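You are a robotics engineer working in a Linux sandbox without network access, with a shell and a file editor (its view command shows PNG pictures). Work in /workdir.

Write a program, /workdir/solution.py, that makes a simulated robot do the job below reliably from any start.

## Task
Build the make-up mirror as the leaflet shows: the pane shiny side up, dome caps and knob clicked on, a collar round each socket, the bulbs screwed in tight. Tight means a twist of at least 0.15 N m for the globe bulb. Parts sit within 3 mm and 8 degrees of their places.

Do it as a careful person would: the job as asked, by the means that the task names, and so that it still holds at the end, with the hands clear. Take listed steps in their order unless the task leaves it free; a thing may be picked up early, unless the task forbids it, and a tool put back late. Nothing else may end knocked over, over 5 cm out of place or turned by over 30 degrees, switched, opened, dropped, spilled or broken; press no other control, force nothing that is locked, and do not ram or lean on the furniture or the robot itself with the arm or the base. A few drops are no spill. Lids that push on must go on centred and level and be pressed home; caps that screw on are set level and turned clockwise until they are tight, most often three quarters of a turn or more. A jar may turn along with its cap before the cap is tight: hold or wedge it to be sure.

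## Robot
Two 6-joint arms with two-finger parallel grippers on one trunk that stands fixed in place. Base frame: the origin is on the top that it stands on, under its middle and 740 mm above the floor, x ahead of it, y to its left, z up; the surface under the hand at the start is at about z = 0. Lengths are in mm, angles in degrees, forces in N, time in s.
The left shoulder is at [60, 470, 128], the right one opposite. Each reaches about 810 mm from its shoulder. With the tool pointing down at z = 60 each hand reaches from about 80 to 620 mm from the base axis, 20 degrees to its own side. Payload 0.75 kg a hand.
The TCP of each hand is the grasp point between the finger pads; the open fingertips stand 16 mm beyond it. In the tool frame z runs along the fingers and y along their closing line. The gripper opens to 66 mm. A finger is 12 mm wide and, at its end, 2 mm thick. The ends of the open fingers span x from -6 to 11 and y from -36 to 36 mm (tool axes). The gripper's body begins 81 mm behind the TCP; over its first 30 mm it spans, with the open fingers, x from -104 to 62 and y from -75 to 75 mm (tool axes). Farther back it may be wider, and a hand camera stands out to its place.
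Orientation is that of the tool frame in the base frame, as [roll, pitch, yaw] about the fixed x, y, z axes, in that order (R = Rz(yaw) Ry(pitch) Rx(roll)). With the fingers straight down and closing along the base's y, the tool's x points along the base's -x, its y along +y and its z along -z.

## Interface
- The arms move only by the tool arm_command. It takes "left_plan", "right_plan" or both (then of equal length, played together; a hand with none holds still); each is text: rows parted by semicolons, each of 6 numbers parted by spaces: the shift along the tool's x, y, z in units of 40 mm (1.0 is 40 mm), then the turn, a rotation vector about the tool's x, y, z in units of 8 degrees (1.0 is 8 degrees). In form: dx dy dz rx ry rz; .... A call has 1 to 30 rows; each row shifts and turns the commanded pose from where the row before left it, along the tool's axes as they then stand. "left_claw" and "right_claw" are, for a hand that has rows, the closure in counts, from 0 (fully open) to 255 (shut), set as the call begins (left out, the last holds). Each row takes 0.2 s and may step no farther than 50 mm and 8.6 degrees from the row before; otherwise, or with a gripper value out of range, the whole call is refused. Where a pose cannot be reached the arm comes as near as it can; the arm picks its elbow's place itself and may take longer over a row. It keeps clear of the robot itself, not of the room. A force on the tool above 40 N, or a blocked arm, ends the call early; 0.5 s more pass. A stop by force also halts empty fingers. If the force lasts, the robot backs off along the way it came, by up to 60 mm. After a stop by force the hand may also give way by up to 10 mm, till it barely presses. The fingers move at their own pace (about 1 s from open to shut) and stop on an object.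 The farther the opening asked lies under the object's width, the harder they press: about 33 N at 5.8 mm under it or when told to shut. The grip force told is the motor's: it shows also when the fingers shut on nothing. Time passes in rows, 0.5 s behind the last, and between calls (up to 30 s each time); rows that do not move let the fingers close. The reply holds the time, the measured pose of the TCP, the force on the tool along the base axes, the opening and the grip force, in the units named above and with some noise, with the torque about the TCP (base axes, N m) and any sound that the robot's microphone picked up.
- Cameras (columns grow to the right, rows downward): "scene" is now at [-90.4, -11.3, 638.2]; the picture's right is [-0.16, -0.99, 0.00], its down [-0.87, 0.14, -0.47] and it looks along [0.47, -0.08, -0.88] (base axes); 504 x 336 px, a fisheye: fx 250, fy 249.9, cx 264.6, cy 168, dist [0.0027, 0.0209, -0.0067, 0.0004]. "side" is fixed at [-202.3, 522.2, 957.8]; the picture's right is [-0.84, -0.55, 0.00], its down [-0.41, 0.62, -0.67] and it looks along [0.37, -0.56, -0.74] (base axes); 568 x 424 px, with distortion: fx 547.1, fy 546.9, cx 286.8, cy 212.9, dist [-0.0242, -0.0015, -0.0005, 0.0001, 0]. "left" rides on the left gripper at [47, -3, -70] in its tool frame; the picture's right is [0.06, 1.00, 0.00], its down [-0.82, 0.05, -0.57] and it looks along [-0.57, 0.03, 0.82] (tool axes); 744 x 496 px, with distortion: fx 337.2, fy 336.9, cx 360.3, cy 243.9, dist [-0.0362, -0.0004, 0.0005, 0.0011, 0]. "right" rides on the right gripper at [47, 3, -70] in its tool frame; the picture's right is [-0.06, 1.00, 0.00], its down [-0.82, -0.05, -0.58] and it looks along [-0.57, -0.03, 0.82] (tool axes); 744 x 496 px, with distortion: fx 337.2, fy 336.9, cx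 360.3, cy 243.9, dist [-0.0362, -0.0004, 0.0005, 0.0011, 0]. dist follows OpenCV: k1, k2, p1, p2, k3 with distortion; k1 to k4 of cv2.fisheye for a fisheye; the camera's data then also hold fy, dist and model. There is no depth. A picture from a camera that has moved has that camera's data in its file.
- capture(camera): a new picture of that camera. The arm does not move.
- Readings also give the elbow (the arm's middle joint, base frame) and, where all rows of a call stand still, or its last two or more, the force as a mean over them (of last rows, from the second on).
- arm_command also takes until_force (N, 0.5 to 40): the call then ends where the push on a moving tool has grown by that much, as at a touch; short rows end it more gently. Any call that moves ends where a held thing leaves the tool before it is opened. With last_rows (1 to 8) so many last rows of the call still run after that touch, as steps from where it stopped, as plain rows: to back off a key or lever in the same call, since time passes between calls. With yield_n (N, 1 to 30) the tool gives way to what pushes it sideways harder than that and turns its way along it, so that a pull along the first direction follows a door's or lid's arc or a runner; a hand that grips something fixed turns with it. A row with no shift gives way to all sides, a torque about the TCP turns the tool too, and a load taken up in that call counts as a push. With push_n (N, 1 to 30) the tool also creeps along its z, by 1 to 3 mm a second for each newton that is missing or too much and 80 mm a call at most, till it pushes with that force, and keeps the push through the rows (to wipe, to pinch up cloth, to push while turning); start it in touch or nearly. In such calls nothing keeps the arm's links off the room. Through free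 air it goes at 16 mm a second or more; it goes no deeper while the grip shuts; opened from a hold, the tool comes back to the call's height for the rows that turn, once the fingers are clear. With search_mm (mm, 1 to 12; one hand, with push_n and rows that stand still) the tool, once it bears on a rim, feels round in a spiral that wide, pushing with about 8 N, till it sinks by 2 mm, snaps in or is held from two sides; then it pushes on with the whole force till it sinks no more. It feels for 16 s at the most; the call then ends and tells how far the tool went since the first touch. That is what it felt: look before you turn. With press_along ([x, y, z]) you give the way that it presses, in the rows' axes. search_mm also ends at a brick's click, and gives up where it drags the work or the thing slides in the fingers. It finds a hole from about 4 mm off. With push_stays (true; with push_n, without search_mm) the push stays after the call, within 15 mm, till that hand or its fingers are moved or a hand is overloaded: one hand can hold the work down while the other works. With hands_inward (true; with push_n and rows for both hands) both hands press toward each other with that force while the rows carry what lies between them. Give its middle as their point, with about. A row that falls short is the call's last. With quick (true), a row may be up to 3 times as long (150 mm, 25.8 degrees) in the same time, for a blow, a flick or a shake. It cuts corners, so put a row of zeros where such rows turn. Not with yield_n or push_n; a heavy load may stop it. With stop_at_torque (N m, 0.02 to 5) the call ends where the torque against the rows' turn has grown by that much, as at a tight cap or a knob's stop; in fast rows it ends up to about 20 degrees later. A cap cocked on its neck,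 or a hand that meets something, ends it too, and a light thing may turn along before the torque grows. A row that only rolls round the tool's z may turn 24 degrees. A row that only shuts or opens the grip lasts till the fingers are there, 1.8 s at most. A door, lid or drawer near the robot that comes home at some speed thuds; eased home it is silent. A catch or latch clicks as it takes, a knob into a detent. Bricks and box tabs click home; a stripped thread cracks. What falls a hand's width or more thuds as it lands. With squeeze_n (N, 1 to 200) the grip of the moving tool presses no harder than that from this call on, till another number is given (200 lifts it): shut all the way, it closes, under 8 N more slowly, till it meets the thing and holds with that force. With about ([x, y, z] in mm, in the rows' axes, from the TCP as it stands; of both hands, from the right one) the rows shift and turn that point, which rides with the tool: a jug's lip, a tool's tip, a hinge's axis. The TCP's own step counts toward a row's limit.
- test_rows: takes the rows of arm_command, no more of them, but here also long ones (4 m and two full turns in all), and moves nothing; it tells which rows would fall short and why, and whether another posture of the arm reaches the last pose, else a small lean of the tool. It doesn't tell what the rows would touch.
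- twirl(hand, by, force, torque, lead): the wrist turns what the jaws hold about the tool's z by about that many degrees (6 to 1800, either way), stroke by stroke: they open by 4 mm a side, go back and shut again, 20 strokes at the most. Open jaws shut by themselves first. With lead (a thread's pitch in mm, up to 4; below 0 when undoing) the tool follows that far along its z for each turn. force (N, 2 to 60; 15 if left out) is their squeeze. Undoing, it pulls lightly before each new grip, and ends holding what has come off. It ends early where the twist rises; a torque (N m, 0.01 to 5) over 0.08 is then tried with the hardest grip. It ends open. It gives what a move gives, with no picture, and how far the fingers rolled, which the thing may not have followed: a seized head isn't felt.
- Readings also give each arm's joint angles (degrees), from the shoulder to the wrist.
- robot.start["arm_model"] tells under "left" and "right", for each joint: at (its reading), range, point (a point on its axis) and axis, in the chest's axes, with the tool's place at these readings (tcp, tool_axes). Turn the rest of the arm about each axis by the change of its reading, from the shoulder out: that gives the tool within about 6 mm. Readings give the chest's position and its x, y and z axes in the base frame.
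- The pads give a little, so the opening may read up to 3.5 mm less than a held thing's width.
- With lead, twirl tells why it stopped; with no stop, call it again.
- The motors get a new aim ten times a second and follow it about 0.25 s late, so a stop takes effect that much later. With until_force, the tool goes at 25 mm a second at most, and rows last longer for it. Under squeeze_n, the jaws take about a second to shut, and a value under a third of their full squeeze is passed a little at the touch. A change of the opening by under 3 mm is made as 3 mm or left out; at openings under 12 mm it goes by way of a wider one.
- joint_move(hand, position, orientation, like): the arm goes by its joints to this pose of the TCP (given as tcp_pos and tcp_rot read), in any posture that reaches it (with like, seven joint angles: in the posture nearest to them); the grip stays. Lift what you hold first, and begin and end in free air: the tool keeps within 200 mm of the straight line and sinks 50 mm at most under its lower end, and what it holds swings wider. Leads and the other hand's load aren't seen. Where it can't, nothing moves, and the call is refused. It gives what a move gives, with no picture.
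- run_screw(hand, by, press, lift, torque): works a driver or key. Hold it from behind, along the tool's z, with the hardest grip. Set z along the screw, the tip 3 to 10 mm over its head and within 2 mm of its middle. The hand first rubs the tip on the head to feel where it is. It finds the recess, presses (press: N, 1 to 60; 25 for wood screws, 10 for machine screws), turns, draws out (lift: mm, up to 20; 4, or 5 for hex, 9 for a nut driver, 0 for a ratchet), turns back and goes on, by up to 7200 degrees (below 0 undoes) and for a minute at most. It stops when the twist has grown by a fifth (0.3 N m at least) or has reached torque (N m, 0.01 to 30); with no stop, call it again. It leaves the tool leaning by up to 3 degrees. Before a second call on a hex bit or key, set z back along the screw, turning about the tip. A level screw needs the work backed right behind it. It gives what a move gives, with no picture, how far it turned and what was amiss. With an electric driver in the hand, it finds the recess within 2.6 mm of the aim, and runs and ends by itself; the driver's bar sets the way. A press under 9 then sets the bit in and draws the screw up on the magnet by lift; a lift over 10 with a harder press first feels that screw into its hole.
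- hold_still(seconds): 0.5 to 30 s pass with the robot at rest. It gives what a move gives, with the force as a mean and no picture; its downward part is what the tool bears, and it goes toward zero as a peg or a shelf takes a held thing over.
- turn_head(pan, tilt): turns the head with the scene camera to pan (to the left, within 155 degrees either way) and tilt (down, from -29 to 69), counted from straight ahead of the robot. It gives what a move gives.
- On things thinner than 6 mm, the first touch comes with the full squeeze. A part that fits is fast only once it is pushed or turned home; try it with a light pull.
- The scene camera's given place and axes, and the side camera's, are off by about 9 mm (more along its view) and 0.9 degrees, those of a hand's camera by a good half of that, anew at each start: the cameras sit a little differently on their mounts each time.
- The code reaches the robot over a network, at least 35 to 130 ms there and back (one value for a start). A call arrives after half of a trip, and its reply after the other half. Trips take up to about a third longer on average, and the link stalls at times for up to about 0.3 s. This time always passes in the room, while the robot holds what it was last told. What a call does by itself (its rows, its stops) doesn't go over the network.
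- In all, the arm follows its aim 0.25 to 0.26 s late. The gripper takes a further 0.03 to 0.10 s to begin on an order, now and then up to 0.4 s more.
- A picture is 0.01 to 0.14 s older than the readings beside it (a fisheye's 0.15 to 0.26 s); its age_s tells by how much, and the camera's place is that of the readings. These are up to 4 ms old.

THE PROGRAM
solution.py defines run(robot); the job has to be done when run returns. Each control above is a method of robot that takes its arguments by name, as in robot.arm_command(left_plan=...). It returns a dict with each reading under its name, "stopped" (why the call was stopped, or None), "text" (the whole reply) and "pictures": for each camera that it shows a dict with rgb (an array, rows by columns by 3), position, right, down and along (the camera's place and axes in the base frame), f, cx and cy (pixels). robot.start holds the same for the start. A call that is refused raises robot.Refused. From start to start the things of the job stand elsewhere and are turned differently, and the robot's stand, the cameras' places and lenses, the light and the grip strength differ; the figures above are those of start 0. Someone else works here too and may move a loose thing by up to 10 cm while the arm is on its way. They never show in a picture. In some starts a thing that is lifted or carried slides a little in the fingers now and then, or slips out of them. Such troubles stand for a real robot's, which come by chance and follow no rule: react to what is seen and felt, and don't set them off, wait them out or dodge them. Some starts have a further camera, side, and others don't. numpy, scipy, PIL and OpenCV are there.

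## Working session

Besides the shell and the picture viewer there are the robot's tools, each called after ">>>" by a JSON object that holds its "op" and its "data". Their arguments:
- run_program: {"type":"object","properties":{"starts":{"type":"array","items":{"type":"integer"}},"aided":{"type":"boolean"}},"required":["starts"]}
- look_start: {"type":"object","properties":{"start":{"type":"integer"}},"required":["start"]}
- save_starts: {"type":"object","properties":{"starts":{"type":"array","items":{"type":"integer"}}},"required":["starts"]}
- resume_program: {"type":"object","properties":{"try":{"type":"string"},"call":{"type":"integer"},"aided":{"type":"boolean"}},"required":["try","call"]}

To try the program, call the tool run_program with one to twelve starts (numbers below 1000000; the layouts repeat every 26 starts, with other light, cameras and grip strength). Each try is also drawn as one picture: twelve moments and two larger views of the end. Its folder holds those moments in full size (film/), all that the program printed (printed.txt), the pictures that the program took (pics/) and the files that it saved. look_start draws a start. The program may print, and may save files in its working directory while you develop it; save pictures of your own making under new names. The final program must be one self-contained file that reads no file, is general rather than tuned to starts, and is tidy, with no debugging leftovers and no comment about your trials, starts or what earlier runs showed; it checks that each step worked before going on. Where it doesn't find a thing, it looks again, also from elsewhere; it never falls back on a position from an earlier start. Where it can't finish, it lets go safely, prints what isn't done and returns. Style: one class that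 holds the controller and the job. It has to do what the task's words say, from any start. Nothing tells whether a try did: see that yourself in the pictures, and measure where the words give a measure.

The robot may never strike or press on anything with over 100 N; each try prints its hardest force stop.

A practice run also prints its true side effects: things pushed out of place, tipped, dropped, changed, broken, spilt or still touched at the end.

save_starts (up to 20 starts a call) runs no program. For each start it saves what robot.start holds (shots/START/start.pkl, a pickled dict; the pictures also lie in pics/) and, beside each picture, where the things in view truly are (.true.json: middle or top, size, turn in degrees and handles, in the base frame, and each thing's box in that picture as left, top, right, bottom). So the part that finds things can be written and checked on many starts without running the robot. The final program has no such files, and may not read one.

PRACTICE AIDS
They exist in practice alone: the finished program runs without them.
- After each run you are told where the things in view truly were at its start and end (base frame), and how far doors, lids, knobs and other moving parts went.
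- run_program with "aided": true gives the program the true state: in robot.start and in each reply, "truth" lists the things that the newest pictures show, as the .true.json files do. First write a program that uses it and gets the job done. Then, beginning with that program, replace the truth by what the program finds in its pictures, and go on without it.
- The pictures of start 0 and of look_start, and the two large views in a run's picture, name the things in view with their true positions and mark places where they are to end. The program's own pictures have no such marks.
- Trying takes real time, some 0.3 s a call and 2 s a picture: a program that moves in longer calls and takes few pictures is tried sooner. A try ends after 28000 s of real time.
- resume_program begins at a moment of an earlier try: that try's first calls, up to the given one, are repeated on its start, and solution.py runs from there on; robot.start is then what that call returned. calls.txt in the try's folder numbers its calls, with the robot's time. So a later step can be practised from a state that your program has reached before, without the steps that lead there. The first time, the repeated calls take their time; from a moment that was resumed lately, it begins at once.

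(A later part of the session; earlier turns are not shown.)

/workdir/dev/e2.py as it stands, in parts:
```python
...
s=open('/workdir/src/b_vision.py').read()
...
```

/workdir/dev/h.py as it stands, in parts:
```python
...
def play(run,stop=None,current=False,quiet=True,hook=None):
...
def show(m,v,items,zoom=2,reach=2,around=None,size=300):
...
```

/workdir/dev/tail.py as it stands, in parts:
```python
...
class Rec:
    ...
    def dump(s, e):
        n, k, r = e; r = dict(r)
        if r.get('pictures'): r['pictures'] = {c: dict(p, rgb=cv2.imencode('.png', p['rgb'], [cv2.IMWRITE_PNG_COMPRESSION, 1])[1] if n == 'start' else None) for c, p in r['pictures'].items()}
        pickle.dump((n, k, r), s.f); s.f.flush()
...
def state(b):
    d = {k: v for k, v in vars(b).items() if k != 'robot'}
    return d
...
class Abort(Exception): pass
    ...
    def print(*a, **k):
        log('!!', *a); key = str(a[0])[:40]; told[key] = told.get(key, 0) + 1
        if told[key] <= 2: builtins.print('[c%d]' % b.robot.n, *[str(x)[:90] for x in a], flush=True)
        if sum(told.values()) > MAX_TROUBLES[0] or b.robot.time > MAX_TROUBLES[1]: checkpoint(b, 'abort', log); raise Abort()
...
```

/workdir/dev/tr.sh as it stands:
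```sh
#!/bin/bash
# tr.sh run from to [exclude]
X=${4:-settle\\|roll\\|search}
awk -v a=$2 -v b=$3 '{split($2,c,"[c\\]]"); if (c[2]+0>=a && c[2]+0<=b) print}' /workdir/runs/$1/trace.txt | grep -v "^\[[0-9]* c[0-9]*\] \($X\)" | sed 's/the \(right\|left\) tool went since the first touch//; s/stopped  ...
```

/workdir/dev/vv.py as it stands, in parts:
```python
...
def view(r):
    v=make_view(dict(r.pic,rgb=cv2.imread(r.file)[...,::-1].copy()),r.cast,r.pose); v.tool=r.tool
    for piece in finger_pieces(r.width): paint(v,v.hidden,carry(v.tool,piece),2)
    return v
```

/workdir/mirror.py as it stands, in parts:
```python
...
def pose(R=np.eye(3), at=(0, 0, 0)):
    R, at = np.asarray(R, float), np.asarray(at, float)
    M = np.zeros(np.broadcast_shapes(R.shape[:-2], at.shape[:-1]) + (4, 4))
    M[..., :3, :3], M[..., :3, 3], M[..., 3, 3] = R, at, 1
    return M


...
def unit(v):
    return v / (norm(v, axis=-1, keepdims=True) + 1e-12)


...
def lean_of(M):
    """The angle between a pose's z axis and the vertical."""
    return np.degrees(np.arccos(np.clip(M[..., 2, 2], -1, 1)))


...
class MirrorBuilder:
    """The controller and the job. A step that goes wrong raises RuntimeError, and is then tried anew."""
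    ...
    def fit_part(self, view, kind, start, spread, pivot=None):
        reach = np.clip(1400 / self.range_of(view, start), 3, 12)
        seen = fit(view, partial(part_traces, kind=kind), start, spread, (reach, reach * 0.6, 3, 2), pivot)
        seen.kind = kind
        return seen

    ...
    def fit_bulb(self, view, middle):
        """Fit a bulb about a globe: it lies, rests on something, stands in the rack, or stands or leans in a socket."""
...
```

>>> {"op": "run_program", "data": {"starts": [146,147,149,150,151,152,153,154,155,156,157,158]}}

```text
start 146: the program ran to its end; ended at 1629 s after 916 calls; force stops 0; side effects: none; picture: runs/040_start146/film.png
truly, at the start (base frame, mm): mirror frame middle [380.0, 166.0, 31.0], turned -93.0 degrees; mirror pane middle [441.0, 489.0, 33.0], turned -85.0 degrees; socket collar middle [263.0, -78.0, 8.0], turned 168.0 degrees; socket collar middle [56.0, -244.0, 8.0], turned -129.0 degrees; socket collar middle [242.0, -337.0, 8.0], turned -179.0 degrees; socket collar middle [439.0, -315.0, 8.0], turned -40.0 degrees; socket collar middle [157.0, -36.0, 8.0], turned 124.0 degrees; socket collar middle [255.0, -224.0, 8.0], turned -82.0 degrees; dome cap middle [92.0, 221.0, 8.0], turned 82.0 degrees; dome cap middle [238.0, 397.0, 8.0], turned 79.0 degrees; dome cap middle [150.0, 570.0, 8.0], turned -179.0 degrees; dome cap middle [154.0, 200.0, 8.0], turned -145.0 degrees; dimmer knob middle [137.0, 312.0, 9.0], turned 133.0 degrees; globe bulb middle [349.0, -355.0, 18.0], turned -16.0 degrees; globe bulb middle [592.0, -97.0, 18.0], turned 90.0 degrees; globe bulb middle [321.0, -210.0, 18.0], turned -99.0 degrees
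truly, at the end (base frame, mm): mirror frame middle [378.0, 166.0, 31.0], turned -94.0 degrees; mirror pane middle [395.0, 166.0, 51.0], turned -93.0 degrees; socket collar middle [370.0, 36.0, 40.0], turned -162.0 degrees; socket collar middle [306.0, 300.0, 40.0], turned 170.0 degrees; socket collar middle [466.0, 291.0, 40.0], turned -134.0 degrees; socket collar middle [289.0, 41.0, 40.0], turned 80.0 degrees; socket collar middle [450.0, 31.0, 40.0], turned -166.0 degrees; socket collar middle [386.0, 295.0, 40.0], turned -51.0 degrees; dome cap middle [471.0, 227.0, 61.0], turned -147.0 degrees; dome cap middle [329.0, 235.0, 61.0], turned 60.0 degrees; dome cap middle [463.0, 95.0, 61.0], turned -90.0 degrees; dome cap middle [321.0, 104.0, 61.0], turned -106.0 degrees; dimmer knob middle [280.0, 172.0, 44.0], turned 142.0 degrees; globe bulb middle [306.0, 301.0, 74.0], turned -42.0 degrees; globe bulb middle [386.0, 296.0, 74.0], turned -106.0 degrees; globe bulb middle [370.0, 36.0, 74.0], turned -127.0 degrees
[c916] The mirror is built.

start 147: the program ran to its end; ended at 1345 s after 723 calls; force stops 0; side effects: none; picture: runs/040_start147/film.png
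truly, at the start (base frame, mm): mirror frame middle [338.0, 17.0, 31.0], turned -90.0 degrees; mirror pane middle [383.0, 312.0, 33.0], turned -91.0 degrees; socket collar middle [429.0, -504.0, 8.0], turned -123.0 degrees; socket collar middle [238.0, -347.0, 8.0], turned -74.0 degrees; socket collar middle [201.0, -444.0, 8.0], turned 105.0 degrees; socket collar middle [156.0, -284.0, 8.0], turned -143.0 degrees; socket collar middle [126.0, -201.0, 8.0], turned 23.0 degrees; socket collar middle [264.0, -268.0, 8.0], turned 159.0 degrees; dome cap middle [131.0, 269.0, 8.0], turned 37.0 degrees; dome cap middle [259.0, 371.0, 8.0], turned 58.0 degrees; dome cap middle [126.0, 7.0, 8.0], turned -103.0 degrees; dome cap middle [159.0, 132.0, 8.0], turned 144.0 degrees; dimmer knob middle [187.0, 460.0, 9.0], turned 24.0 degrees; globe bulb middle [552.0, -346.0, 18.0], turned 163.0 degrees; globe bulb middle [393.0, -320.0, 48.0], turned -90.0 degrees; globe bulb middle [303.0, -497.0, 18.0], turned -50.0 degrees
truly, at the end (base frame, mm): mirror frame middle [338.0, 17.0, 31.0], turned -90.0 degrees; mirror pane middle [357.0, 18.0, 51.0], turned -90.0 degrees; socket collar middle [339.0, -113.0, 40.0], turned -44.0 degrees; socket collar middle [259.0, -113.0, 40.0], turned -44.0 degrees; socket collar middle [338.0, 147.0, 40.0], turned 5.0 degrees; socket collar middle [419.0, -112.0, 40.0], turned -163.0 degrees; socket collar middle [258.0, 147.0, 40.0], turned -106.0 degrees; socket collar middle [419.0, 147.0, 40.0], turned -70.0 degrees; dome cap middle [286.0, -49.0, 61.0], turned 157.0 degrees; dome cap middle [285.0, 83.0, 61.0], turned 27.0 degrees; dome cap middle [428.0, -49.0, 61.0], turned 0.0 degrees; dome cap middle [427.0, 83.0, 61.0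], turned -156.0 degrees; dimmer knob middle [240.0, 16.0, 44.0], turned 34.0 degrees; globe bulb middle [418.0, 147.0, 74.0], turned -126.0 degrees; globe bulb middle [259.0, -113.0, 74.0], turned -17.0 degrees; globe bulb middle [339.0, -113.0, 74.0], turned -114.0 degrees
[c723] The mirror is built.

start 149: the program ran to its end; ended at 1488 s after 777 calls; force stops 0; side effects: none; picture: runs/040_start149/film.png
truly, at the start (base frame, mm): mirror frame middle [334.0, 31.0, 31.0], turned -90.0 degrees; mirror pane middle [384.0, 397.0, 33.0], turned -85.0 degrees; socket collar middle [309.0, -259.0, 8.0], turned 16.0 degrees; socket collar middle [217.0, -187.0, 8.0], turned 95.0 degrees; socket collar middle [64.0, -333.0, 8.0], turned -175.0 degrees; socket collar middle [295.0, -198.0, 8.0], turned -84.0 degrees; socket collar middle [516.0, 51.0, 8.0], turned -13.0 degrees; socket collar middle [352.0, -470.0, 8.0], turned 57.0 degrees; dome cap middle [161.0, 355.0, 8.0], turned -166.0 degrees; dome cap middle [505.0, 187.0, 8.0], turned -37.0 degrees; dome cap middle [165.0, 163.0, 8.0], turned -81.0 degrees; dome cap middle [121.0, 220.0, 8.0], turned 170.0 degrees; dimmer knob middle [511.0, 265.0, 9.0], turned 106.0 degrees; globe bulb middle [311.0, -321.0, 18.0], turned 142.0 degrees; globe bulb middle [238.0, -449.0, 18.0], turned -10.0 degrees; globe bulb middle [78.0, -196.0, 18.0], turned -51.0 degrees
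truly, at the end (base frame, mm): mirror frame middle [334.0, 31.0, 31.0], turned -90.0 degrees; mirror pane middle [352.0, 32.0, 51.0], turned -90.0 degrees; socket collar middle [414.0, -98.0, 40.0], turned 26.0 degrees; socket collar middle [335.0, -99.0, 40.0], turned 84.0 degrees; socket collar middle [334.0, 161.0, 40.0], turned 26.0 degrees; socket collar middle [255.0, -99.0, 40.0], turned -83.0 degrees; socket collar middle [414.0, 161.0, 40.0], turned -22.0 degrees; socket collar middle [254.0, 161.0, 40.0], turned -7.0 degrees; dome cap middle [423.0, -35.0, 61.0], turned 10.0 degrees; dome cap middle [423.0, 97.0, 61.0], turned -47.0 degrees; dome cap middle [281.0, 97.0, 61.0], turned -71.0 degrees; dome cap middle [281.0, -35.0, 61.0], turned -119.0 degrees; dimmer knob middle [236.0, 31.0, 44.0], turned 87.0 degrees; globe bulb middle [254.0, -99.0, 74.0], turned -103.0 degrees; globe bulb middle [254.0, 161.0, 74.0], turned -86.0 degrees; globe bulb middle [334.0, 161.0, 74.0], turned -79.0 degrees
[c777] The mirror is built.

start 150: the program ran to its end; ended at 1441 s after 795 calls; force stops 0; side effects: none; picture: runs/040_start150/film.png
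truly, at the start (base frame, mm): mirror frame middle [345.0, 150.0, 31.0], turned -90.0 degrees; mirror pane middle [436.0, 493.0, 33.0], turned -96.0 degrees; socket collar middle [514.0, 61.0, 8.0], turned 60.0 degrees; socket collar middle [202.0, -156.0, 8.0], turned -92.0 degrees; socket collar middle [169.0, -342.0, 8.0], turned -61.0 degrees; socket collar middle [151.0, -53.0, 8.0], turned 103.0 degrees; socket collar middle [566.0, -146.0, 8.0], turned -165.0 degrees; socket collar middle [426.0, -333.0, 8.0], turned -163.0 degrees; dome cap middle [522.0, 309.0, 8.0], turned 35.0 degrees; dome cap middle [145.0, 139.0, 8.0], turned -78.0 degrees; dome cap middle [239.0, 391.0, 8.0], turned 141.0 degrees; dome cap middle [326.0, 644.0, 8.0], turned -155.0 degrees; dimmer knob middle [84.0, 331.0, 9.0], turned -153.0 degrees; globe bulb middle [85.0, -199.0, 18.0], turned 112.0 degrees; globe bulb middle [305.0, -316.0, 18.0], turned 110.0 degrees; globe bulb middle [319.0, -189.0, 18.0], turned 152.0 degrees
truly, at the end (base frame, mm): mirror frame middle [344.0, 151.0, 31.0], turned -90.0 degrees; mirror pane middle [362.0, 151.0, 51.0], turned -90.0 degrees; socket collar middle [425.0, 280.0, 40.0], turned 82.0 degrees; socket collar middle [344.0, 21.0, 40.0], turned -103.0 degrees; socket collar middle [345.0, 280.0, 40.0], turned 37.0 degrees; socket collar middle [265.0, 281.0, 40.0], turned 62.0 degrees; socket collar middle [424.0, 20.0, 40.0], turned -145.0 degrees; socket collar middle [265.0, 21.0, 40.0], turned -114.0 degrees; dome cap middle [433.0, 217.0, 61.0], turned 27.0 degrees; dome cap middle [433.0, 85.0, 61.0], turned -8.0 degrees; dome cap middle [291.0, 85.0, 61.0], turned 114.0 degrees; dimmer knob middle [246.0, 151.0, 44.0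], turned 37.0 degrees; globe bulb middle [344.0, 281.0, 74.0], turned -76.0 degrees; globe bulb middle [424.0, 281.0, 74.0], turned -55.0 degrees; globe bulb middle [424.0, 21.0, 74.0], turned 48.0 degrees; globe bulb middle [344.0, 21.0, 74.0], turned -111.0 degrees
[c322] the left arm was stopped: stopped in row 9 (left hand): the held thing left the tool; the 
[c735] the bulb cannot be laid down here
[c795] The mirror is built.

start 151: the program ran to its end; ended at 1508 s after 797 calls; force stops 0; side effects: none; picture: runs/040_start151/film.png
truly, at the start (base frame, mm): mirror frame middle [348.0, 102.0, 31.0], turned -89.0 degrees; mirror pane middle [317.0, 460.0, 33.0], turned -80.0 degrees; socket collar middle [128.0, -13.0, 8.0], turned 148.0 degrees; socket collar middle [237.0, -182.0, 8.0], turned 7.0 degrees; socket collar middle [104.0, -171.0, 8.0], turned -152.0 degrees; socket collar middle [311.0, -145.0, 8.0], turned 152.0 degrees; socket collar middle [571.0, -88.0, 8.0], turned 49.0 degrees; socket collar middle [185.0, -366.0, 8.0], turned 119.0 degrees; dome cap middle [115.0, 336.0, 8.0], turned -63.0 degrees; dome cap middle [278.0, 313.0, 8.0], turned -74.0 degrees; dome cap middle [98.0, 200.0, 8.0], turned 153.0 degrees; dome cap middle [160.0, 92.0, 8.0], turned 108.0 degrees; dimmer knob middle [389.0, 322.0, 9.0], turned 88.0 degrees; globe bulb middle [326.0, -211.0, 18.0], turned -23.0 degrees; globe bulb middle [278.0, -327.0, 18.0], turned -112.0 degrees; globe bulb middle [601.0, -221.0, 18.0], turned 160.0 degrees
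truly, at the end (base frame, mm): mirror frame middle [346.0, 102.0, 31.0], turned -90.0 degrees; mirror pane middle [364.0, 103.0, 51.0], turned -90.0 degrees; socket collar middle [265.0, 231.0, 40.0], turned 78.0 degrees; socket collar middle [347.0, -29.0, 40.0], turned 36.0 degrees; socket collar middle [428.0, -28.0, 40.0], turned 109.0 degrees; socket collar middle [267.0, -29.0, 40.0], turned 162.0 degrees; socket collar middle [346.0, 232.0, 40.0], turned 174.0 degrees; socket collar middle [426.0, 232.0, 40.0], turned 119.0 degrees; dome cap middle [436.0, 36.0, 61.0], turned 116.0 degrees; dome cap middle [293.0, 168.0, 61.0], turned -95.0 degrees; dome cap middle [435.0, 168.0, 61.0], turned -87.0 degrees; dome cap middle [294.0, 36.0, 61.0], turned 137.0 degrees; dimmer knob middle [248.0, 101.0, 44.0], turned -2.0 degrees; globe bulb middle [267.0, -29.0, 74.0], turned -112.0 degrees; globe bulb middle [347.0, -28.0, 74.0], turned -117.0 degrees; globe bulb middle [346.0, 232.0, 74.0], turned -51.0 degrees
[c251] the collar is no longer where it was
[c797] The mirror is built.

start 152: the program ran to its end; ended at 1623 s after 868 calls; force stops 0; side effects: none; picture: runs/040_start152/film.png
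truly, at the start (base frame, mm): mirror frame middle [345.0, 150.0, 31.0], turned -90.0 degrees; mirror pane middle [398.0, 498.0, 33.0], turned -98.0 degrees; socket collar middle [516.0, 146.0, 8.0], turned 102.0 degrees; socket collar middle [139.0, 62.0, 8.0], turned 45.0 degrees; socket collar middle [148.0, -227.0, 8.0], turned 127.0 degrees; socket collar middle [131.0, -39.0, 8.0], turned -47.0 degrees; socket collar middle [432.0, -372.0, 8.0], turned -42.0 degrees; socket collar middle [179.0, -324.0, 8.0], turned 174.0 degrees; dome cap middle [134.0, 201.0, 8.0], turned -83.0 degrees; dome cap middle [232.0, 430.0, 8.0], turned 137.0 degrees; dome cap middle [356.0, 375.0, 8.0], turned 77.0 degrees; dimmer knob middle [176.0, 242.0, 9.0], turned 66.0 degrees; globe bulb middle [324.0, -101.0, 18.0], turned -99.0 degrees; globe bulb middle [587.0, -135.0, 18.0], turned -18.0 degrees; globe bulb middle [260.0, -365.0, 18.0], turned -164.0 degrees; globe bulb middle [595.0, -305.0, 18.0], turned 6.0 degrees
truly, at the end (base frame, mm): mirror frame middle [345.0, 150.0, 31.0], turned -90.0 degrees; mirror pane middle [363.0, 151.0, 51.0], turned -90.0 degrees; socket collar middle [346.0, 19.0, 40.0], turned 63.0 degrees; socket collar middle [345.0, 280.0, 40.0], turned 55.0 degrees; socket collar middle [426.0, 21.0, 40.0], turned -24.0 degrees; socket collar middle [425.0, 280.0, 40.0], turned -37.0 degrees; socket collar middle [265.0, 21.0, 40.0], turned -33.0 degrees; socket collar middle [264.0, 279.0, 40.0], turned 137.0 degrees; dome cap middle [292.0, 84.0, 61.0], turned -52.0 degrees; dome cap middle [433.0, 216.0, 61.0], turned -5.0 degrees; dome cap middle [434.0, 84.0, 61.0], turned 38.0 degrees; dome cap middle [291.0, 216.0, 61.0], turned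 47.0 degrees; dimmer knob middle [247.0, 150.0, 44.0], turned 65.0 degrees; globe bulb middle [345.0, 20.0, 74.0], turned -86.0 degrees; globe bulb middle [425.0, 20.0, 74.0], turned -131.0 degrees; globe bulb middle [265.0, 20.0, 74.0], turned -101.0 degrees
[c459] the right arm stays 4 mm off its goal
[c868] The mirror is built.

start 153: the program ran to its end; ended at 1621 s after 851 calls; force stops 0; side effects: none; picture: runs/040_start153/film.png
truly, at the start (base frame, mm): mirror frame middle [344.0, 55.0, 31.0], turned -94.0 degrees; mirror pane middle [466.0, 378.0, 33.0], turned -96.0 degrees; socket collar middle [134.0, -44.0, 8.0], turned -59.0 degrees; socket collar middle [249.0, -293.0, 8.0], turned -133.0 degrees; socket collar middle [47.0, -180.0, 8.0], turned 23.0 degrees; socket collar middle [294.0, -224.0, 8.0], turned 167.0 degrees; socket collar middle [454.0, -414.0, 8.0], turned -122.0 degrees; socket collar middle [195.0, -393.0, 8.0], turned -29.0 degrees; dome cap middle [286.0, 347.0, 8.0], turned 163.0 degrees; dome cap middle [327.0, 367.0, 8.0], turned 94.0 degrees; dome cap middle [203.0, 276.0, 8.0], turned 55.0 degrees; dome cap middle [322.0, 455.0, 8.0], turned -86.0 degrees; dimmer knob middle [408.0, 469.0, 9.0], turned -97.0 degrees; globe bulb middle [328.0, -354.0, 18.0], turned -15.0 degrees; globe bulb middle [173.0, -235.0, 18.0], turned 16.0 degrees; globe bulb middle [353.0, -448.0, 18.0], turned -44.0 degrees
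truly, at the end (base frame, mm): mirror frame middle [345.0, 56.0, 31.0], turned -94.0 degrees; mirror pane middle [363.0, 55.0, 51.0], turned -94.0 degrees; socket collar middle [433.0, 180.0, 40.0], turned -43.0 degrees; socket collar middle [335.0, -75.0, 40.0], turned -124.0 degrees; socket collar middle [353.0, 184.0, 40.0], turned 22.0 degrees; socket collar middle [256.0, -69.0, 40.0], turned -173.0 degrees; socket collar middle [416.0, -79.0, 40.0], turned -120.0 degrees; socket collar middle [273.0, 191.0, 40.0], turned -162.0 degrees; dome cap middle [287.0, -7.0, 61.0], turned 132.0 degrees; dome cap middle [438.0, 115.0, 61.0], turned 74.0 degrees; dome cap middle [296.0, 125.0, 61.0], turned 54.0 degrees; dome cap middle [429.0, -16.0, 61.0], turned 64.0 degrees; dimmer knob middle [247.0, 62.0, 44.0], turned -167.0 degrees; globe bulb middle [256.0, -69.0, 74.0], turned 167.0 degrees; globe bulb middle [274.0, 191.0, 74.0], turned -58.0 degrees; globe bulb middle [336.0, -74.0, 74.0], turned -133.0 degrees
[c375] the right arm stays 2 mm off its goal
[c631] the right arm was stopped: stopped in row 6 (right hand): the held thing left the tool; th
[c704] the right arm was stopped: stopped in row 6 (right hand): the held thing left the tool; th
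[c851] The mirror is built.

start 154: the program ran to its end; ended at 1356 s after 741 calls; force stops 0; side effects: none; picture: runs/040_start154/film.png
truly, at the start (base frame, mm): mirror frame middle [320.0, 160.0, 31.0], turned -96.0 degrees; mirror pane middle [462.0, 487.0, 33.0], turned -82.0 degrees; socket collar middle [95.0, 2.0, 8.0], turned -16.0 degrees; socket collar middle [70.0, -195.0, 8.0], turned 31.0 degrees; socket collar middle [85.0, -119.0, 8.0], turned 152.0 degrees; socket collar middle [576.0, -160.0, 8.0], turned -145.0 degrees; socket collar middle [202.0, -135.0, 8.0], turned -172.0 degrees; socket collar middle [244.0, -221.0, 8.0], turned -129.0 degrees; dome cap middle [194.0, 486.0, 8.0], turned -11.0 degrees; dome cap middle [95.0, 333.0, 8.0], turned -171.0 degrees; dome cap middle [99.0, 249.0, 8.0], turned -176.0 degrees; dome cap middle [311.0, 473.0, 8.0], turned -45.0 degrees; dimmer knob middle [267.0, 439.0, 9.0], turned 15.0 degrees; globe bulb middle [338.0, -215.0, 26.0], turned 179.0 degrees; globe bulb middle [378.0, -332.0, 18.0], turned -88.0 degrees; globe bulb middle [156.0, -278.0, 18.0], turned 102.0 degrees
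truly, at the end (base frame, mm): mirror frame middle [320.0, 160.0, 31.0], turned -96.0 degrees; mirror pane middle [337.0, 159.0, 51.0], turned -96.0 degrees; socket collar middle [255.0, 297.0, 40.0], turned -75.0 degrees; socket collar middle [414.0, 280.0, 40.0], turned 59.0 degrees; socket collar middle [334.0, 289.0, 40.0], turned 153.0 degrees; socket collar middle [386.0, 23.0, 40.0], turned -125.0 degrees; socket collar middle [306.0, 31.0, 40.0], turned -101.0 degrees; socket collar middle [227.0, 40.0, 40.0], turned -149.0 degrees; dome cap middle [401.0, 85.0, 61.0], turned -167.0 degrees; dome cap middle [415.0, 216.0, 61.0], turned -159.0 degrees; dome cap middle [260.0, 100.0, 61.0], turned 143.0 degrees; dome cap middle [274.0, 231.0, 61.0], turned -102.0 degrees; dimmer knob middle [222.0, 171.0, 44.0], turned -75.0 degrees; globe bulb middle [334.0, 289.0, 74.0], turned -58.0 degrees; globe bulb middle [254.0, 298.0, 74.0], turned -163.0 degrees; globe bulb middle [413.0, 281.0, 74.0], turned -54.0 degrees
[c146] the left arm was stopped: stopped in row 8 (left hand): the held thing left the tool; the 
[c741] The mirror is built.

start 155: the program ran to its end; ended at 1401 s after 743 calls; force stops 0; side effects: none; picture: runs/040_start155/film.png
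truly, at the start (base frame, mm): mirror frame middle [376.0, 56.0, 31.0], turned -88.0 degrees; mirror pane middle [365.0, 346.0, 33.0], turned -93.0 degrees; socket collar middle [241.0, -314.0, 8.0], turned 90.0 degrees; socket collar middle [296.0, -170.0, 8.0], turned 125.0 degrees; socket collar middle [232.0, -185.0, 8.0], turned -13.0 degrees; socket collar middle [130.0, -193.0, 8.0], turned 16.0 degrees; socket collar middle [319.0, -414.0, 8.0], turned 118.0 degrees; socket collar middle [249.0, -437.0, 8.0], turned 36.0 degrees; dome cap middle [230.0, 286.0, 8.0], turned -68.0 degrees; dome cap middle [205.0, -16.0, 8.0], turned 162.0 degrees; dome cap middle [61.0, 201.0, 8.0], turned 143.0 degrees; dimmer knob middle [113.0, 67.0, 9.0], turned 96.0 degrees; globe bulb middle [315.0, -314.0, 18.0], turned -113.0 degrees; globe bulb middle [437.0, -460.0, 18.0], turned -37.0 degrees; globe bulb middle [39.0, -217.0, 18.0], turned 125.0 degrees; globe bulb middle [467.0, -196.0, 48.0], turned -90.0 degrees
truly, at the end (base frame, mm): mirror frame middle [375.0, 56.0, 31.0], turned -88.0 degrees; mirror pane middle [393.0, 57.0, 51.0], turned -88.0 degrees; socket collar middle [451.0, 189.0, 40.0], turned 98.0 degrees; socket collar middle [300.0, -77.0, 40.0], turned 135.0 degrees; socket collar middle [381.0, -74.0, 40.0], turned -23.0 degrees; socket collar middle [291.0, 184.0, 40.0], turned -135.0 degrees; socket collar middle [460.0, -71.0, 40.0], turned 158.0 degrees; socket collar middle [371.0, 186.0, 40.0], turned 56.0 degrees; dome cap middle [320.0, 120.0, 61.0], turned -78.0 degrees; dome cap middle [325.0, -12.0, 61.0], turned -148.0 degrees; dome cap middle [462.0, 125.0, 61.0], turned -76.0 degrees; dimmer knob middle [277.0, 52.0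, 44.0], turned 77.0 degrees; globe bulb middle [300.0, -77.0, 74.0], turned -174.0 degrees; globe bulb middle [291.0, 183.0, 74.0], turned -95.0 degrees; globe bulb middle [451.0, 189.0, 74.0], turned 158.0 degrees; globe bulb middle [380.0, -74.0, 74.0], turned -57.0 degrees
[c684] the bulb cannot be laid down here
[c743] The mirror is built.

start 156: the program ran to its end; ended at 1412 s after 755 calls; force stops 0; side effects: none; picture: runs/040_start156/film.png
truly, at the start (base frame, mm): mirror frame middle [326.0, -133.0, 31.0], turned -89.0 degrees; mirror pane middle [456.0, 193.0, 33.0], turned -88.0 degrees; socket collar middle [188.0, -418.0, 8.0], turned 68.0 degrees; socket collar middle [655.0, -400.0, 8.0], turned 86.0 degrees; socket collar middle [270.0, -423.0, 8.0], turned -12.0 degrees; socket collar middle [61.0, -234.0, 8.0], turned -155.0 degrees; socket collar middle [438.0, -651.0, 8.0], turned -72.0 degrees; socket collar middle [177.0, -613.0, 8.0], turned 61.0 degrees; dome cap middle [111.0, -127.0, 8.0], turned 49.0 degrees; dome cap middle [174.0, 94.0, 8.0], turned 177.0 degrees; dome cap middle [69.0, 141.0, 8.0], turned 53.0 degrees; dome cap middle [262.0, 118.0, 8.0], turned 88.0 degrees; dimmer knob middle [323.0, 188.0, 9.0], turned 58.0 degrees; globe bulb middle [650.0, -491.0, 18.0], turned 145.0 degrees; globe bulb middle [256.0, -519.0, 18.0], turned -90.0 degrees; globe bulb middle [288.0, -674.0, 18.0], turned 5.0 degrees
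truly, at the end (base frame, mm): mirror frame middle [325.0, -134.0, 31.0], turned -89.0 degrees; mirror pane middle [343.0, -133.0, 51.0], turned -89.0 degrees; socket collar middle [243.0, -4.0, 40.0], turned -23.0 degrees; socket collar middle [403.0, -2.0, 40.0], turned 115.0 degrees; socket collar middle [326.0, -263.0, 40.0], turned 7.0 degrees; socket collar middle [247.0, -264.0, 40.0], turned -96.0 degrees; socket collar middle [323.0, -4.0, 40.0], turned 19.0 degrees; socket collar middle [407.0, -262.0, 40.0], turned 100.0 degrees; dome cap middle [273.0, -200.0, 61.0], turned 99.0 degrees; dome cap middle [413.0, -66.0, 61.0], turned 88.0 degrees; dome cap middle [415.0, -198.0, 61.0], turned 24.0 degrees; dome cap middle [271.0, -69.0, 61.0], turned 77.0 degrees; dimmer knob middle [227.0, -135.0, 44.0], turned 29.0 degrees; globe bulb middle [327.0, -264.0, 74.0], turned -163.0 degrees; globe bulb middle [323.0, -4.0, 74.0], turned -123.0 degrees; globe bulb middle [247.0, -265.0, 74.0], turned 21.0 degrees
[c755] The mirror is built.

start 157: the program ran to its end; ended at 1836 s after 945 calls; force stops 0; side effects: none; picture: runs/040_start157/film.png
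truly, at the start (base frame, mm): mirror frame middle [345.0, 100.0, 31.0], turned -90.0 degrees; mirror pane middle [434.0, 449.0, 33.0], turned -85.0 degrees; socket collar middle [266.0, -381.0, 8.0], turned -10.0 degrees; socket collar middle [341.0, -366.0, 8.0], turned -5.0 degrees; socket collar middle [254.0, -274.0, 8.0], turned -91.0 degrees; socket collar middle [78.0, -106.0, 8.0], turned -66.0 degrees; socket collar middle [164.0, -56.0, 8.0], turned -103.0 degrees; socket collar middle [160.0, -141.0, 8.0], turned -11.0 degrees; dome cap middle [306.0, 508.0, 8.0], turned 159.0 degrees; dome cap middle [51.0, 203.0, 8.0], turned 99.0 degrees; dome cap middle [308.0, 337.0, 8.0], turned 113.0 degrees; dome cap middle [225.0, 331.0, 8.0], turned 40.0 degrees; dimmer knob middle [269.0, 434.0, 9.0], turned 116.0 degrees; globe bulb middle [625.0, -198.0, 18.0], turned -80.0 degrees; globe bulb middle [329.0, -264.0, 18.0], turned -101.0 degrees; globe bulb middle [230.0, -158.0, 18.0], turned 120.0 degrees
truly, at the end (base frame, mm): mirror frame middle [345.0, 101.0, 31.0], turned -90.0 degrees; mirror pane middle [364.0, 102.0, 51.0], turned -90.0 degrees; socket collar middle [425.0, 231.0, 40.0], turned -29.0 degrees; socket collar middle [264.0, 231.0, 40.0], turned -85.0 degrees; socket collar middle [265.0, -30.0, 40.0], turned -70.0 degrees; socket collar middle [346.0, 231.0, 40.0], turned -56.0 degrees; socket collar middle [426.0, -29.0, 40.0], turned -173.0 degrees; socket collar middle [345.0, -30.0, 40.0], turned -60.0 degrees; dome cap middle [292.0, 35.0, 61.0], turned 89.0 degrees; dome cap middle [434.0, 35.0, 61.0], turned -140.0 degrees; dome cap middle [292.0, 167.0, 61.0], turned 93.0 degrees; dome cap middle [434.0, 167.0, 61.0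], turned 40.0 degrees; dimmer knob middle [247.0, 101.0, 44.0], turned -4.0 degrees; globe bulb middle [265.0, 231.0, 74.0], turned -75.0 degrees; globe bulb middle [345.0, 231.0, 74.0], turned -47.0 degrees; globe bulb middle [265.0, -29.0, 74.0], turned -110.0 degrees
[c365] the bulb is no longer where it was
[c733] the bulb is no longer where it was
[c833] a bulb is not to be found
[c945] The mirror is built.

start 158: the program ran to its end; ended at 1422 s after 791 calls; force stops 0; side effects: none; picture: runs/040_start158/film.png
truly, at the start (base frame, mm): mirror frame middle [281.0, 34.0, 31.0], turned -174.0 degrees; mirror pane middle [423.0, 287.0, 33.0], turned -87.0 degrees; socket collar middle [102.0, -180.0, 8.0], turned -154.0 degrees; socket collar middle [209.0, -230.0, 8.0], turned 84.0 degrees; socket collar middle [96.0, -259.0, 8.0], turned 86.0 degrees; socket collar middle [258.0, -396.0, 8.0], turned -23.0 degrees; socket collar middle [289.0, -306.0, 8.0], turned -85.0 degrees; socket collar middle [217.0, -293.0, 8.0], turned -98.0 degrees; dome cap middle [173.0, 340.0, 8.0], turned -46.0 degrees; dome cap middle [188.0, 245.0, 8.0], turned 174.0 degrees; dome cap middle [334.0, 450.0, 8.0], turned -127.0 degrees; dimmer knob middle [278.0, 219.0, 9.0], turned 131.0 degrees; globe bulb middle [567.0, -215.0, 18.0], turned 70.0 degrees; globe bulb middle [393.0, -270.0, 48.0], turned -90.0 degrees; globe bulb middle [446.0, -462.0, 18.0], turned -33.0 degrees; globe bulb middle [263.0, -170.0, 18.0], turned -5.0 degrees
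truly, at the end (base frame, mm): mirror frame middle [281.0, 34.0, 31.0], turned -174.0 degrees; mirror pane middle [283.0, 17.0, 51.0], turned -174.0 degrees; socket collar middle [145.0, 101.0, 40.0], turned -173.0 degrees; socket collar middle [159.0, -58.0, 40.0], turned 24.0 degrees; socket collar middle [152.0, 21.0, 40.0], turned 45.0 degrees; socket collar middle [402.0, 126.0, 40.0], turned -164.0 degrees; socket collar middle [418.0, -33.0, 40.0], turned 164.0 degrees; socket collar middle [410.0, 47.0, 40.0], turned 81.0 degrees; dome cap middle [224.0, -61.0, 61.0], turned 75.0 degrees; dome cap middle [210.0, 81.0, 61.0], turned 174.0 degrees; dome cap middle [341.0, 93.0, 61.0], turned -177.0 degrees; dimmer knob middle [271.0, 132.0, 44.0], turned 122.0 degrees; globe bulb middle [159.0, -58.0, 74.0], turned -73.0 degrees; globe bulb middle [418.0, -33.0, 74.0], turned -149.0 degrees; globe bulb middle [151.0, 22.0, 74.0], turned -43.0 degrees; globe bulb middle [410.0, 47.0, 74.0], turned 178.0 degrees
[c791] The mirror is built.
```

```bash
cd /workdir/dev; W=260 ./tr.sh 040_start157 0 66 | grep prepare; W=260 ./tr.sh 040_start157 360 372 "roll\|measure_frame\|settle"; W=220 ./tr.sh 040_start157 728 870 "roll\|measure_frame\|settle\|glance\|track\|measure_globe\|tighten"| head -40; echo; grep "plan \|!!" ../runs/040_start146/trace.txt | cut -c1-120
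```

```text
[c52] prepare bulb(324,-258,24|69) bulb(230,-183,23|72) bulb(529,-54,22|73) bulb(541,-307,23|70) bulb(614,-190,22|75) bulb(495,-400,20|68) coll(154,-69,-0) coll(68,-118,-1) coll(149,-152,-1) coll(258,-392,-1) coll(333,-377,-1) coll(245,-285,-1) dome(292,497,-0
[c362] inspect collar 1 done True
[c362] insert DONE seat 1
[c362] checkpoint step5
[c362] plan bulb right at [529. -54. 22.] lean 73 tilt 32 cost 9.7 relay [ 470. -600. 22.5]
[c365] !! the bulb is no longer where it was
[c368] glance 330 
[c371] glance 330 
[c730] search bulb(529,-55,22|68)
[c730] plan bulb right at [529. -55. 22.] lean 68 tilt 24 cost 23.6 relay [150. 100. 22.5]
[c733] !! the bulb is no longer where it was
[c742] search 
[c781] search bulb(529,-54,23|67)
[c781] plan bulb right at [529. -54. 23.] lean 67 tilt 24 cost 27.3 relay [150. 100. 22.5]
[c783] !! the bulb is no longer where it was
[c792] search 
[c833] search 
[c833] !! a bulb is not to be found
[c841] search 
[c867] search bulb(528,-54,23|71)
[c867] plan bulb right at [528. -54. 23.] lean 71 tilt 24 cost 29.2 relay [150. 100. 22.5]
[c869] pick False w 66.0
[c869] plan bulb right at [530. -54. 22.] lean 72 tilt 38 cost 20.3 relay [150. 100. 22.5]

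[96 c56] pane_plan side 180 t -0 slew 0 flip -1 turn 180 tilt 16 c 13.2
[154 c87] plan dome cap left at [250. 405.  -0.] lean 0 tilt 0 cost 1.0 
[187 c109] plan dome cap left at [168. 207.  -0.] lean 0 tilt 8 cost 1.3 
[222 c131] plan dome cap left at [106. 228.   1.] lean 0 tilt 16 cost 2.7 
[268 c159] plan dome cap left at [162. 577.  -0.] lean 0 tilt 32 cost 4.5 
[298 c176] plan knob left at [150. 318.  -0.] lean 0 tilt 8 cost 2.1 
[342 c202] plan collar right at [ 455. -305.   -0.] lean 0 tilt 0 cost 2.2 
[370 c218] plan collar left at [278. -71.  -1.] lean 0 tilt 8 cost 2.6 
[411 c242] plan collar left at [173. -28.  -0.] lean 0 tilt 16 cost 3.9 
[441 c261] plan collar right at [ 257. -327.   -0.] lean 0 tilt 0 cost 7.3 relay [230. -60.   0.]
[467 c277] plan collar left at [230. -59.  -1.] lean 0 tilt 8 cost 3.6 
[528 c312] plan collar right at [ 269. -216.   -1.] lean 0 tilt 0 cost 7.9 relay [230. -60.   0.]
[552 c327] plan collar left at [230. -59.  -1.] lean 0 tilt 8 cost 3.7 
[594 c350] plan collar right at [  70. -235.    0.] lean 0 tilt 24 cost 10.7 relay [210.  40.   0.]
[619 c365] plan collar left at [211.  41.  -0.] lean 0 tilt 8 cost 2.8 
[659 c388] plan bulb right at [ 571. -349.   22.] lean 70 tilt 32 cost 1.9 
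[816 c481] plan bulb right at [ 339. -185.   24.] lean 69 tilt 32 cost 2.3 
[945 c553] plan bulb right at [ 129. -129.   24.] lean 74 tilt 32 cost 2.3 
[953 c556] plan bulb right at [ 600. -238.   23.] lean 72 tilt 32 cost 2.7 
[1095 c634] plan bulb right at [ 351. -340.   23.] lean 71 tilt 16 cost 9.7 relay [190.  -20.   22.5]
[1122 c649] plan bulb left at [193. -21.  24.] lean 71 tilt 32 cost 4.5 
[1243 c706] plan bulb right at [ 130. -128.   24.] lean 70 tilt 16 cost 10.6 relay [190.  -20.   22.5]
[1270 c722] plan bulb left at [191. -20.  24.] lean 71 tilt 32 cost 4.7 
[1304 c740] plan bulb left at [350. 600.  22.] lean 74 tilt 32 cost 3.5 
[1447 c815] plan bulb right at [ 609. -101.   22.] lean 72 tilt 32 cost 10.7 relay [ 170.  -100.    22.5]
[1474 c830] plan bulb left at [160. -98.  24.] lean 71 tilt 32 cost 4.3 
[1628 c916] !! The mirror is built.
```

View /workdir/runs/040_start157/film.png

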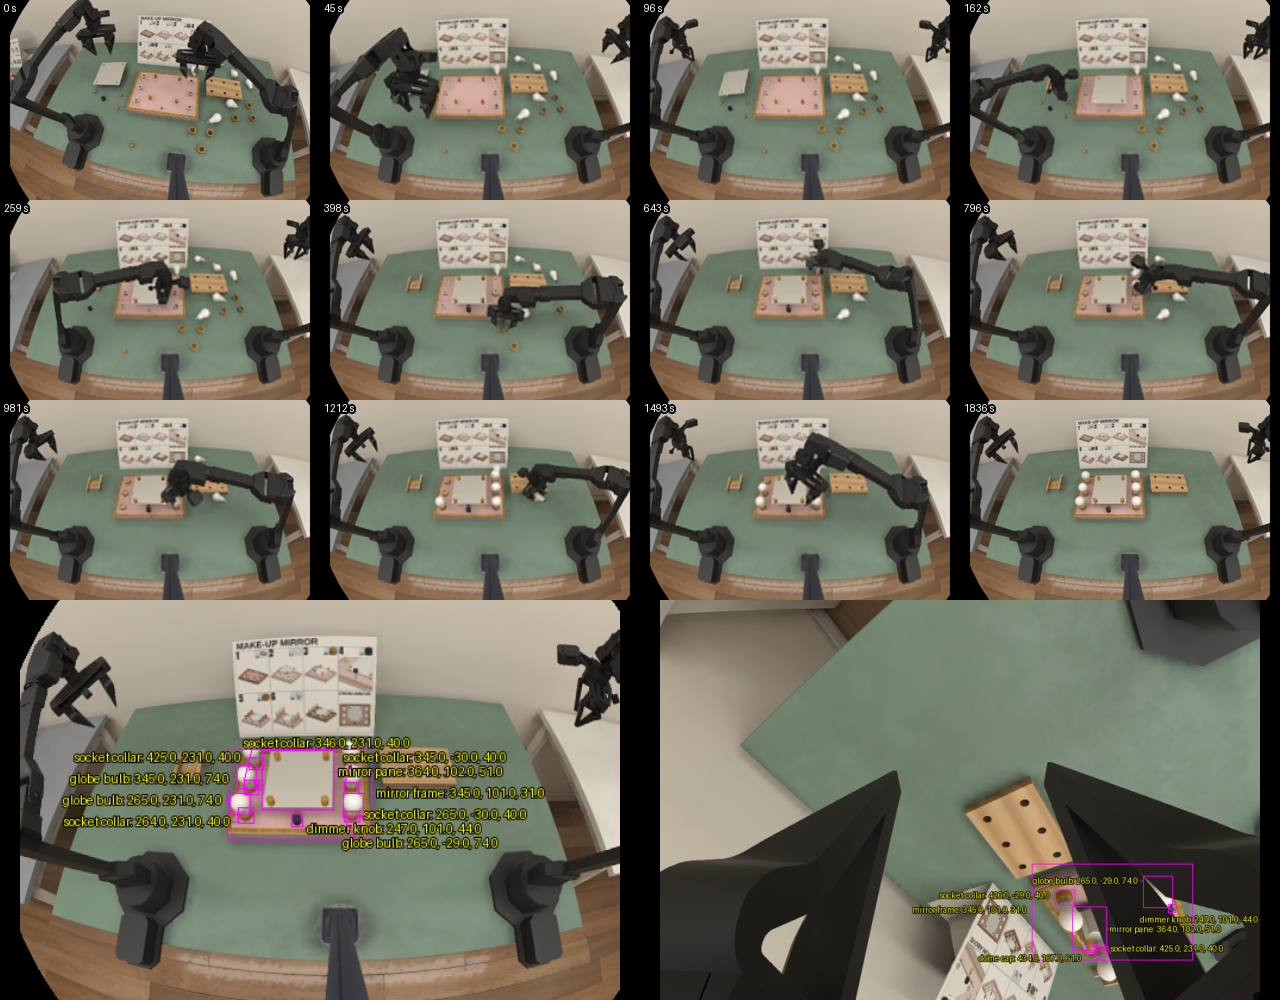

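```bash
cd /workdir/dev; cat > d66.py <<'EOF'
from h import *
from functools import partial
np.set_printoptions(precision=2,suppress=True,linewidth=200)
tiles=[]
def P(*a): print(*a,file=sys.__stdout__)
run=sys.argv[1]; N=list(map(int,sys.argv[2:]))
def hook(m,box):
    f=m.MirrorBuilder.find_again
    def g(s,view,part):
        if view.n in N:
            class Pk(pickle.Pickler):
                def persistent_id(s,o):
                    for i,k in enumerate(m.KINDS):
                        if o is k: return i
            Pk(open(f'/workdir/runs/{run}/c{view.n}.ck','wb')).dump(dict(m.state(s),view=view,part=part))
            P(view.n,'part',part.pose[:3,3],m.lean_of(part.pose),'ray',m.unit(part.pose[:3,3]-view.pose[:3,3]))
            fp=s.fit_part
            def fp2(*a,**k):
                r=fp(*a,**k); P('  fit',r.pose[:3,3],round(m.lean_of(r.pose)),r.count,r.visible,round(r.share,2),round(r.whole,2)); return r
            s.fit_part=fp2
            seen=s.fit_bulb(view,part.pose[:3,3]); s.fit_part(view,m.BULB,part.pose,(4,4,2,12,4,0),part.pose); del s.fit_part
            tiles.append(show(m,view,[(partial(m.part_traces,kind=m.BULB),seen.pose)],2)[:500,400:1100])
            tiles.append(show(m,view,[(partial(m.part_traces,kind=m.BULB),part.pose)],2)[:500,400:1100])
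        return f(s,view,part)
    m.MirrorBuilder.find_again=g
play(run,stop=max(N)+1,hook=hook)
cv2.imwrite('/workdir/tmp/a.png',np.vstack([np.hstack(tiles[i:i+2]) for i in range(0,len(tiles),2)]))
EOF
OMP_NUM_THREADS=1 python d66.py 040_start157 365 733 783 869
```

```text
365 part [529.22 -53.73  22.4 ] 73.4539515952646 ray [ 0.82  0.17 -0.55]
  fit [528.85 -54.38  22.79] 70 77 129 0.6 0.6
  fit [528.53 -54.38  22.93] 101 41 113 0.36 0.3
  fit [528.9  -54.36  22.77] 70 78 129 0.6 0.6
733 part [528.75 -54.7   22.11] 67.76458551781964 ray [ 0.69  0.24 -0.68]
  fit [531.02 -53.4   21.35] 75 78 134 0.58 0.58
  fit [528.66 -53.94  22.71] 98 35 128 0.27 0.26
  fit [527.77 -54.27  23.34] 68 63 129 0.49 0.43
783 part [528.78 -54.49  22.64] 66.56948963136276 ray [ 0.7   0.22 -0.68]
  fit [531.35 -53.64  21.2 ] 77 77 133 0.58 0.58
  fit [528.41 -54.38  23.08] 98 36 113 0.32 0.28
  fit [530.67 -53.76  21.68] 73 79 136 0.58 0.58
869 part [528.49 -54.26  22.67] 71.10998240154764 ray [ 0.7   0.24 -0.67]
  fit [530.35 -53.91  21.88] 72 97 138 0.7 0.7
  fit [529.71 -53.79  22.08] 96 36 120 0.3 0.28
  fit [530.16 -53.94  22.03] 70 95 140 0.68 0.68
```

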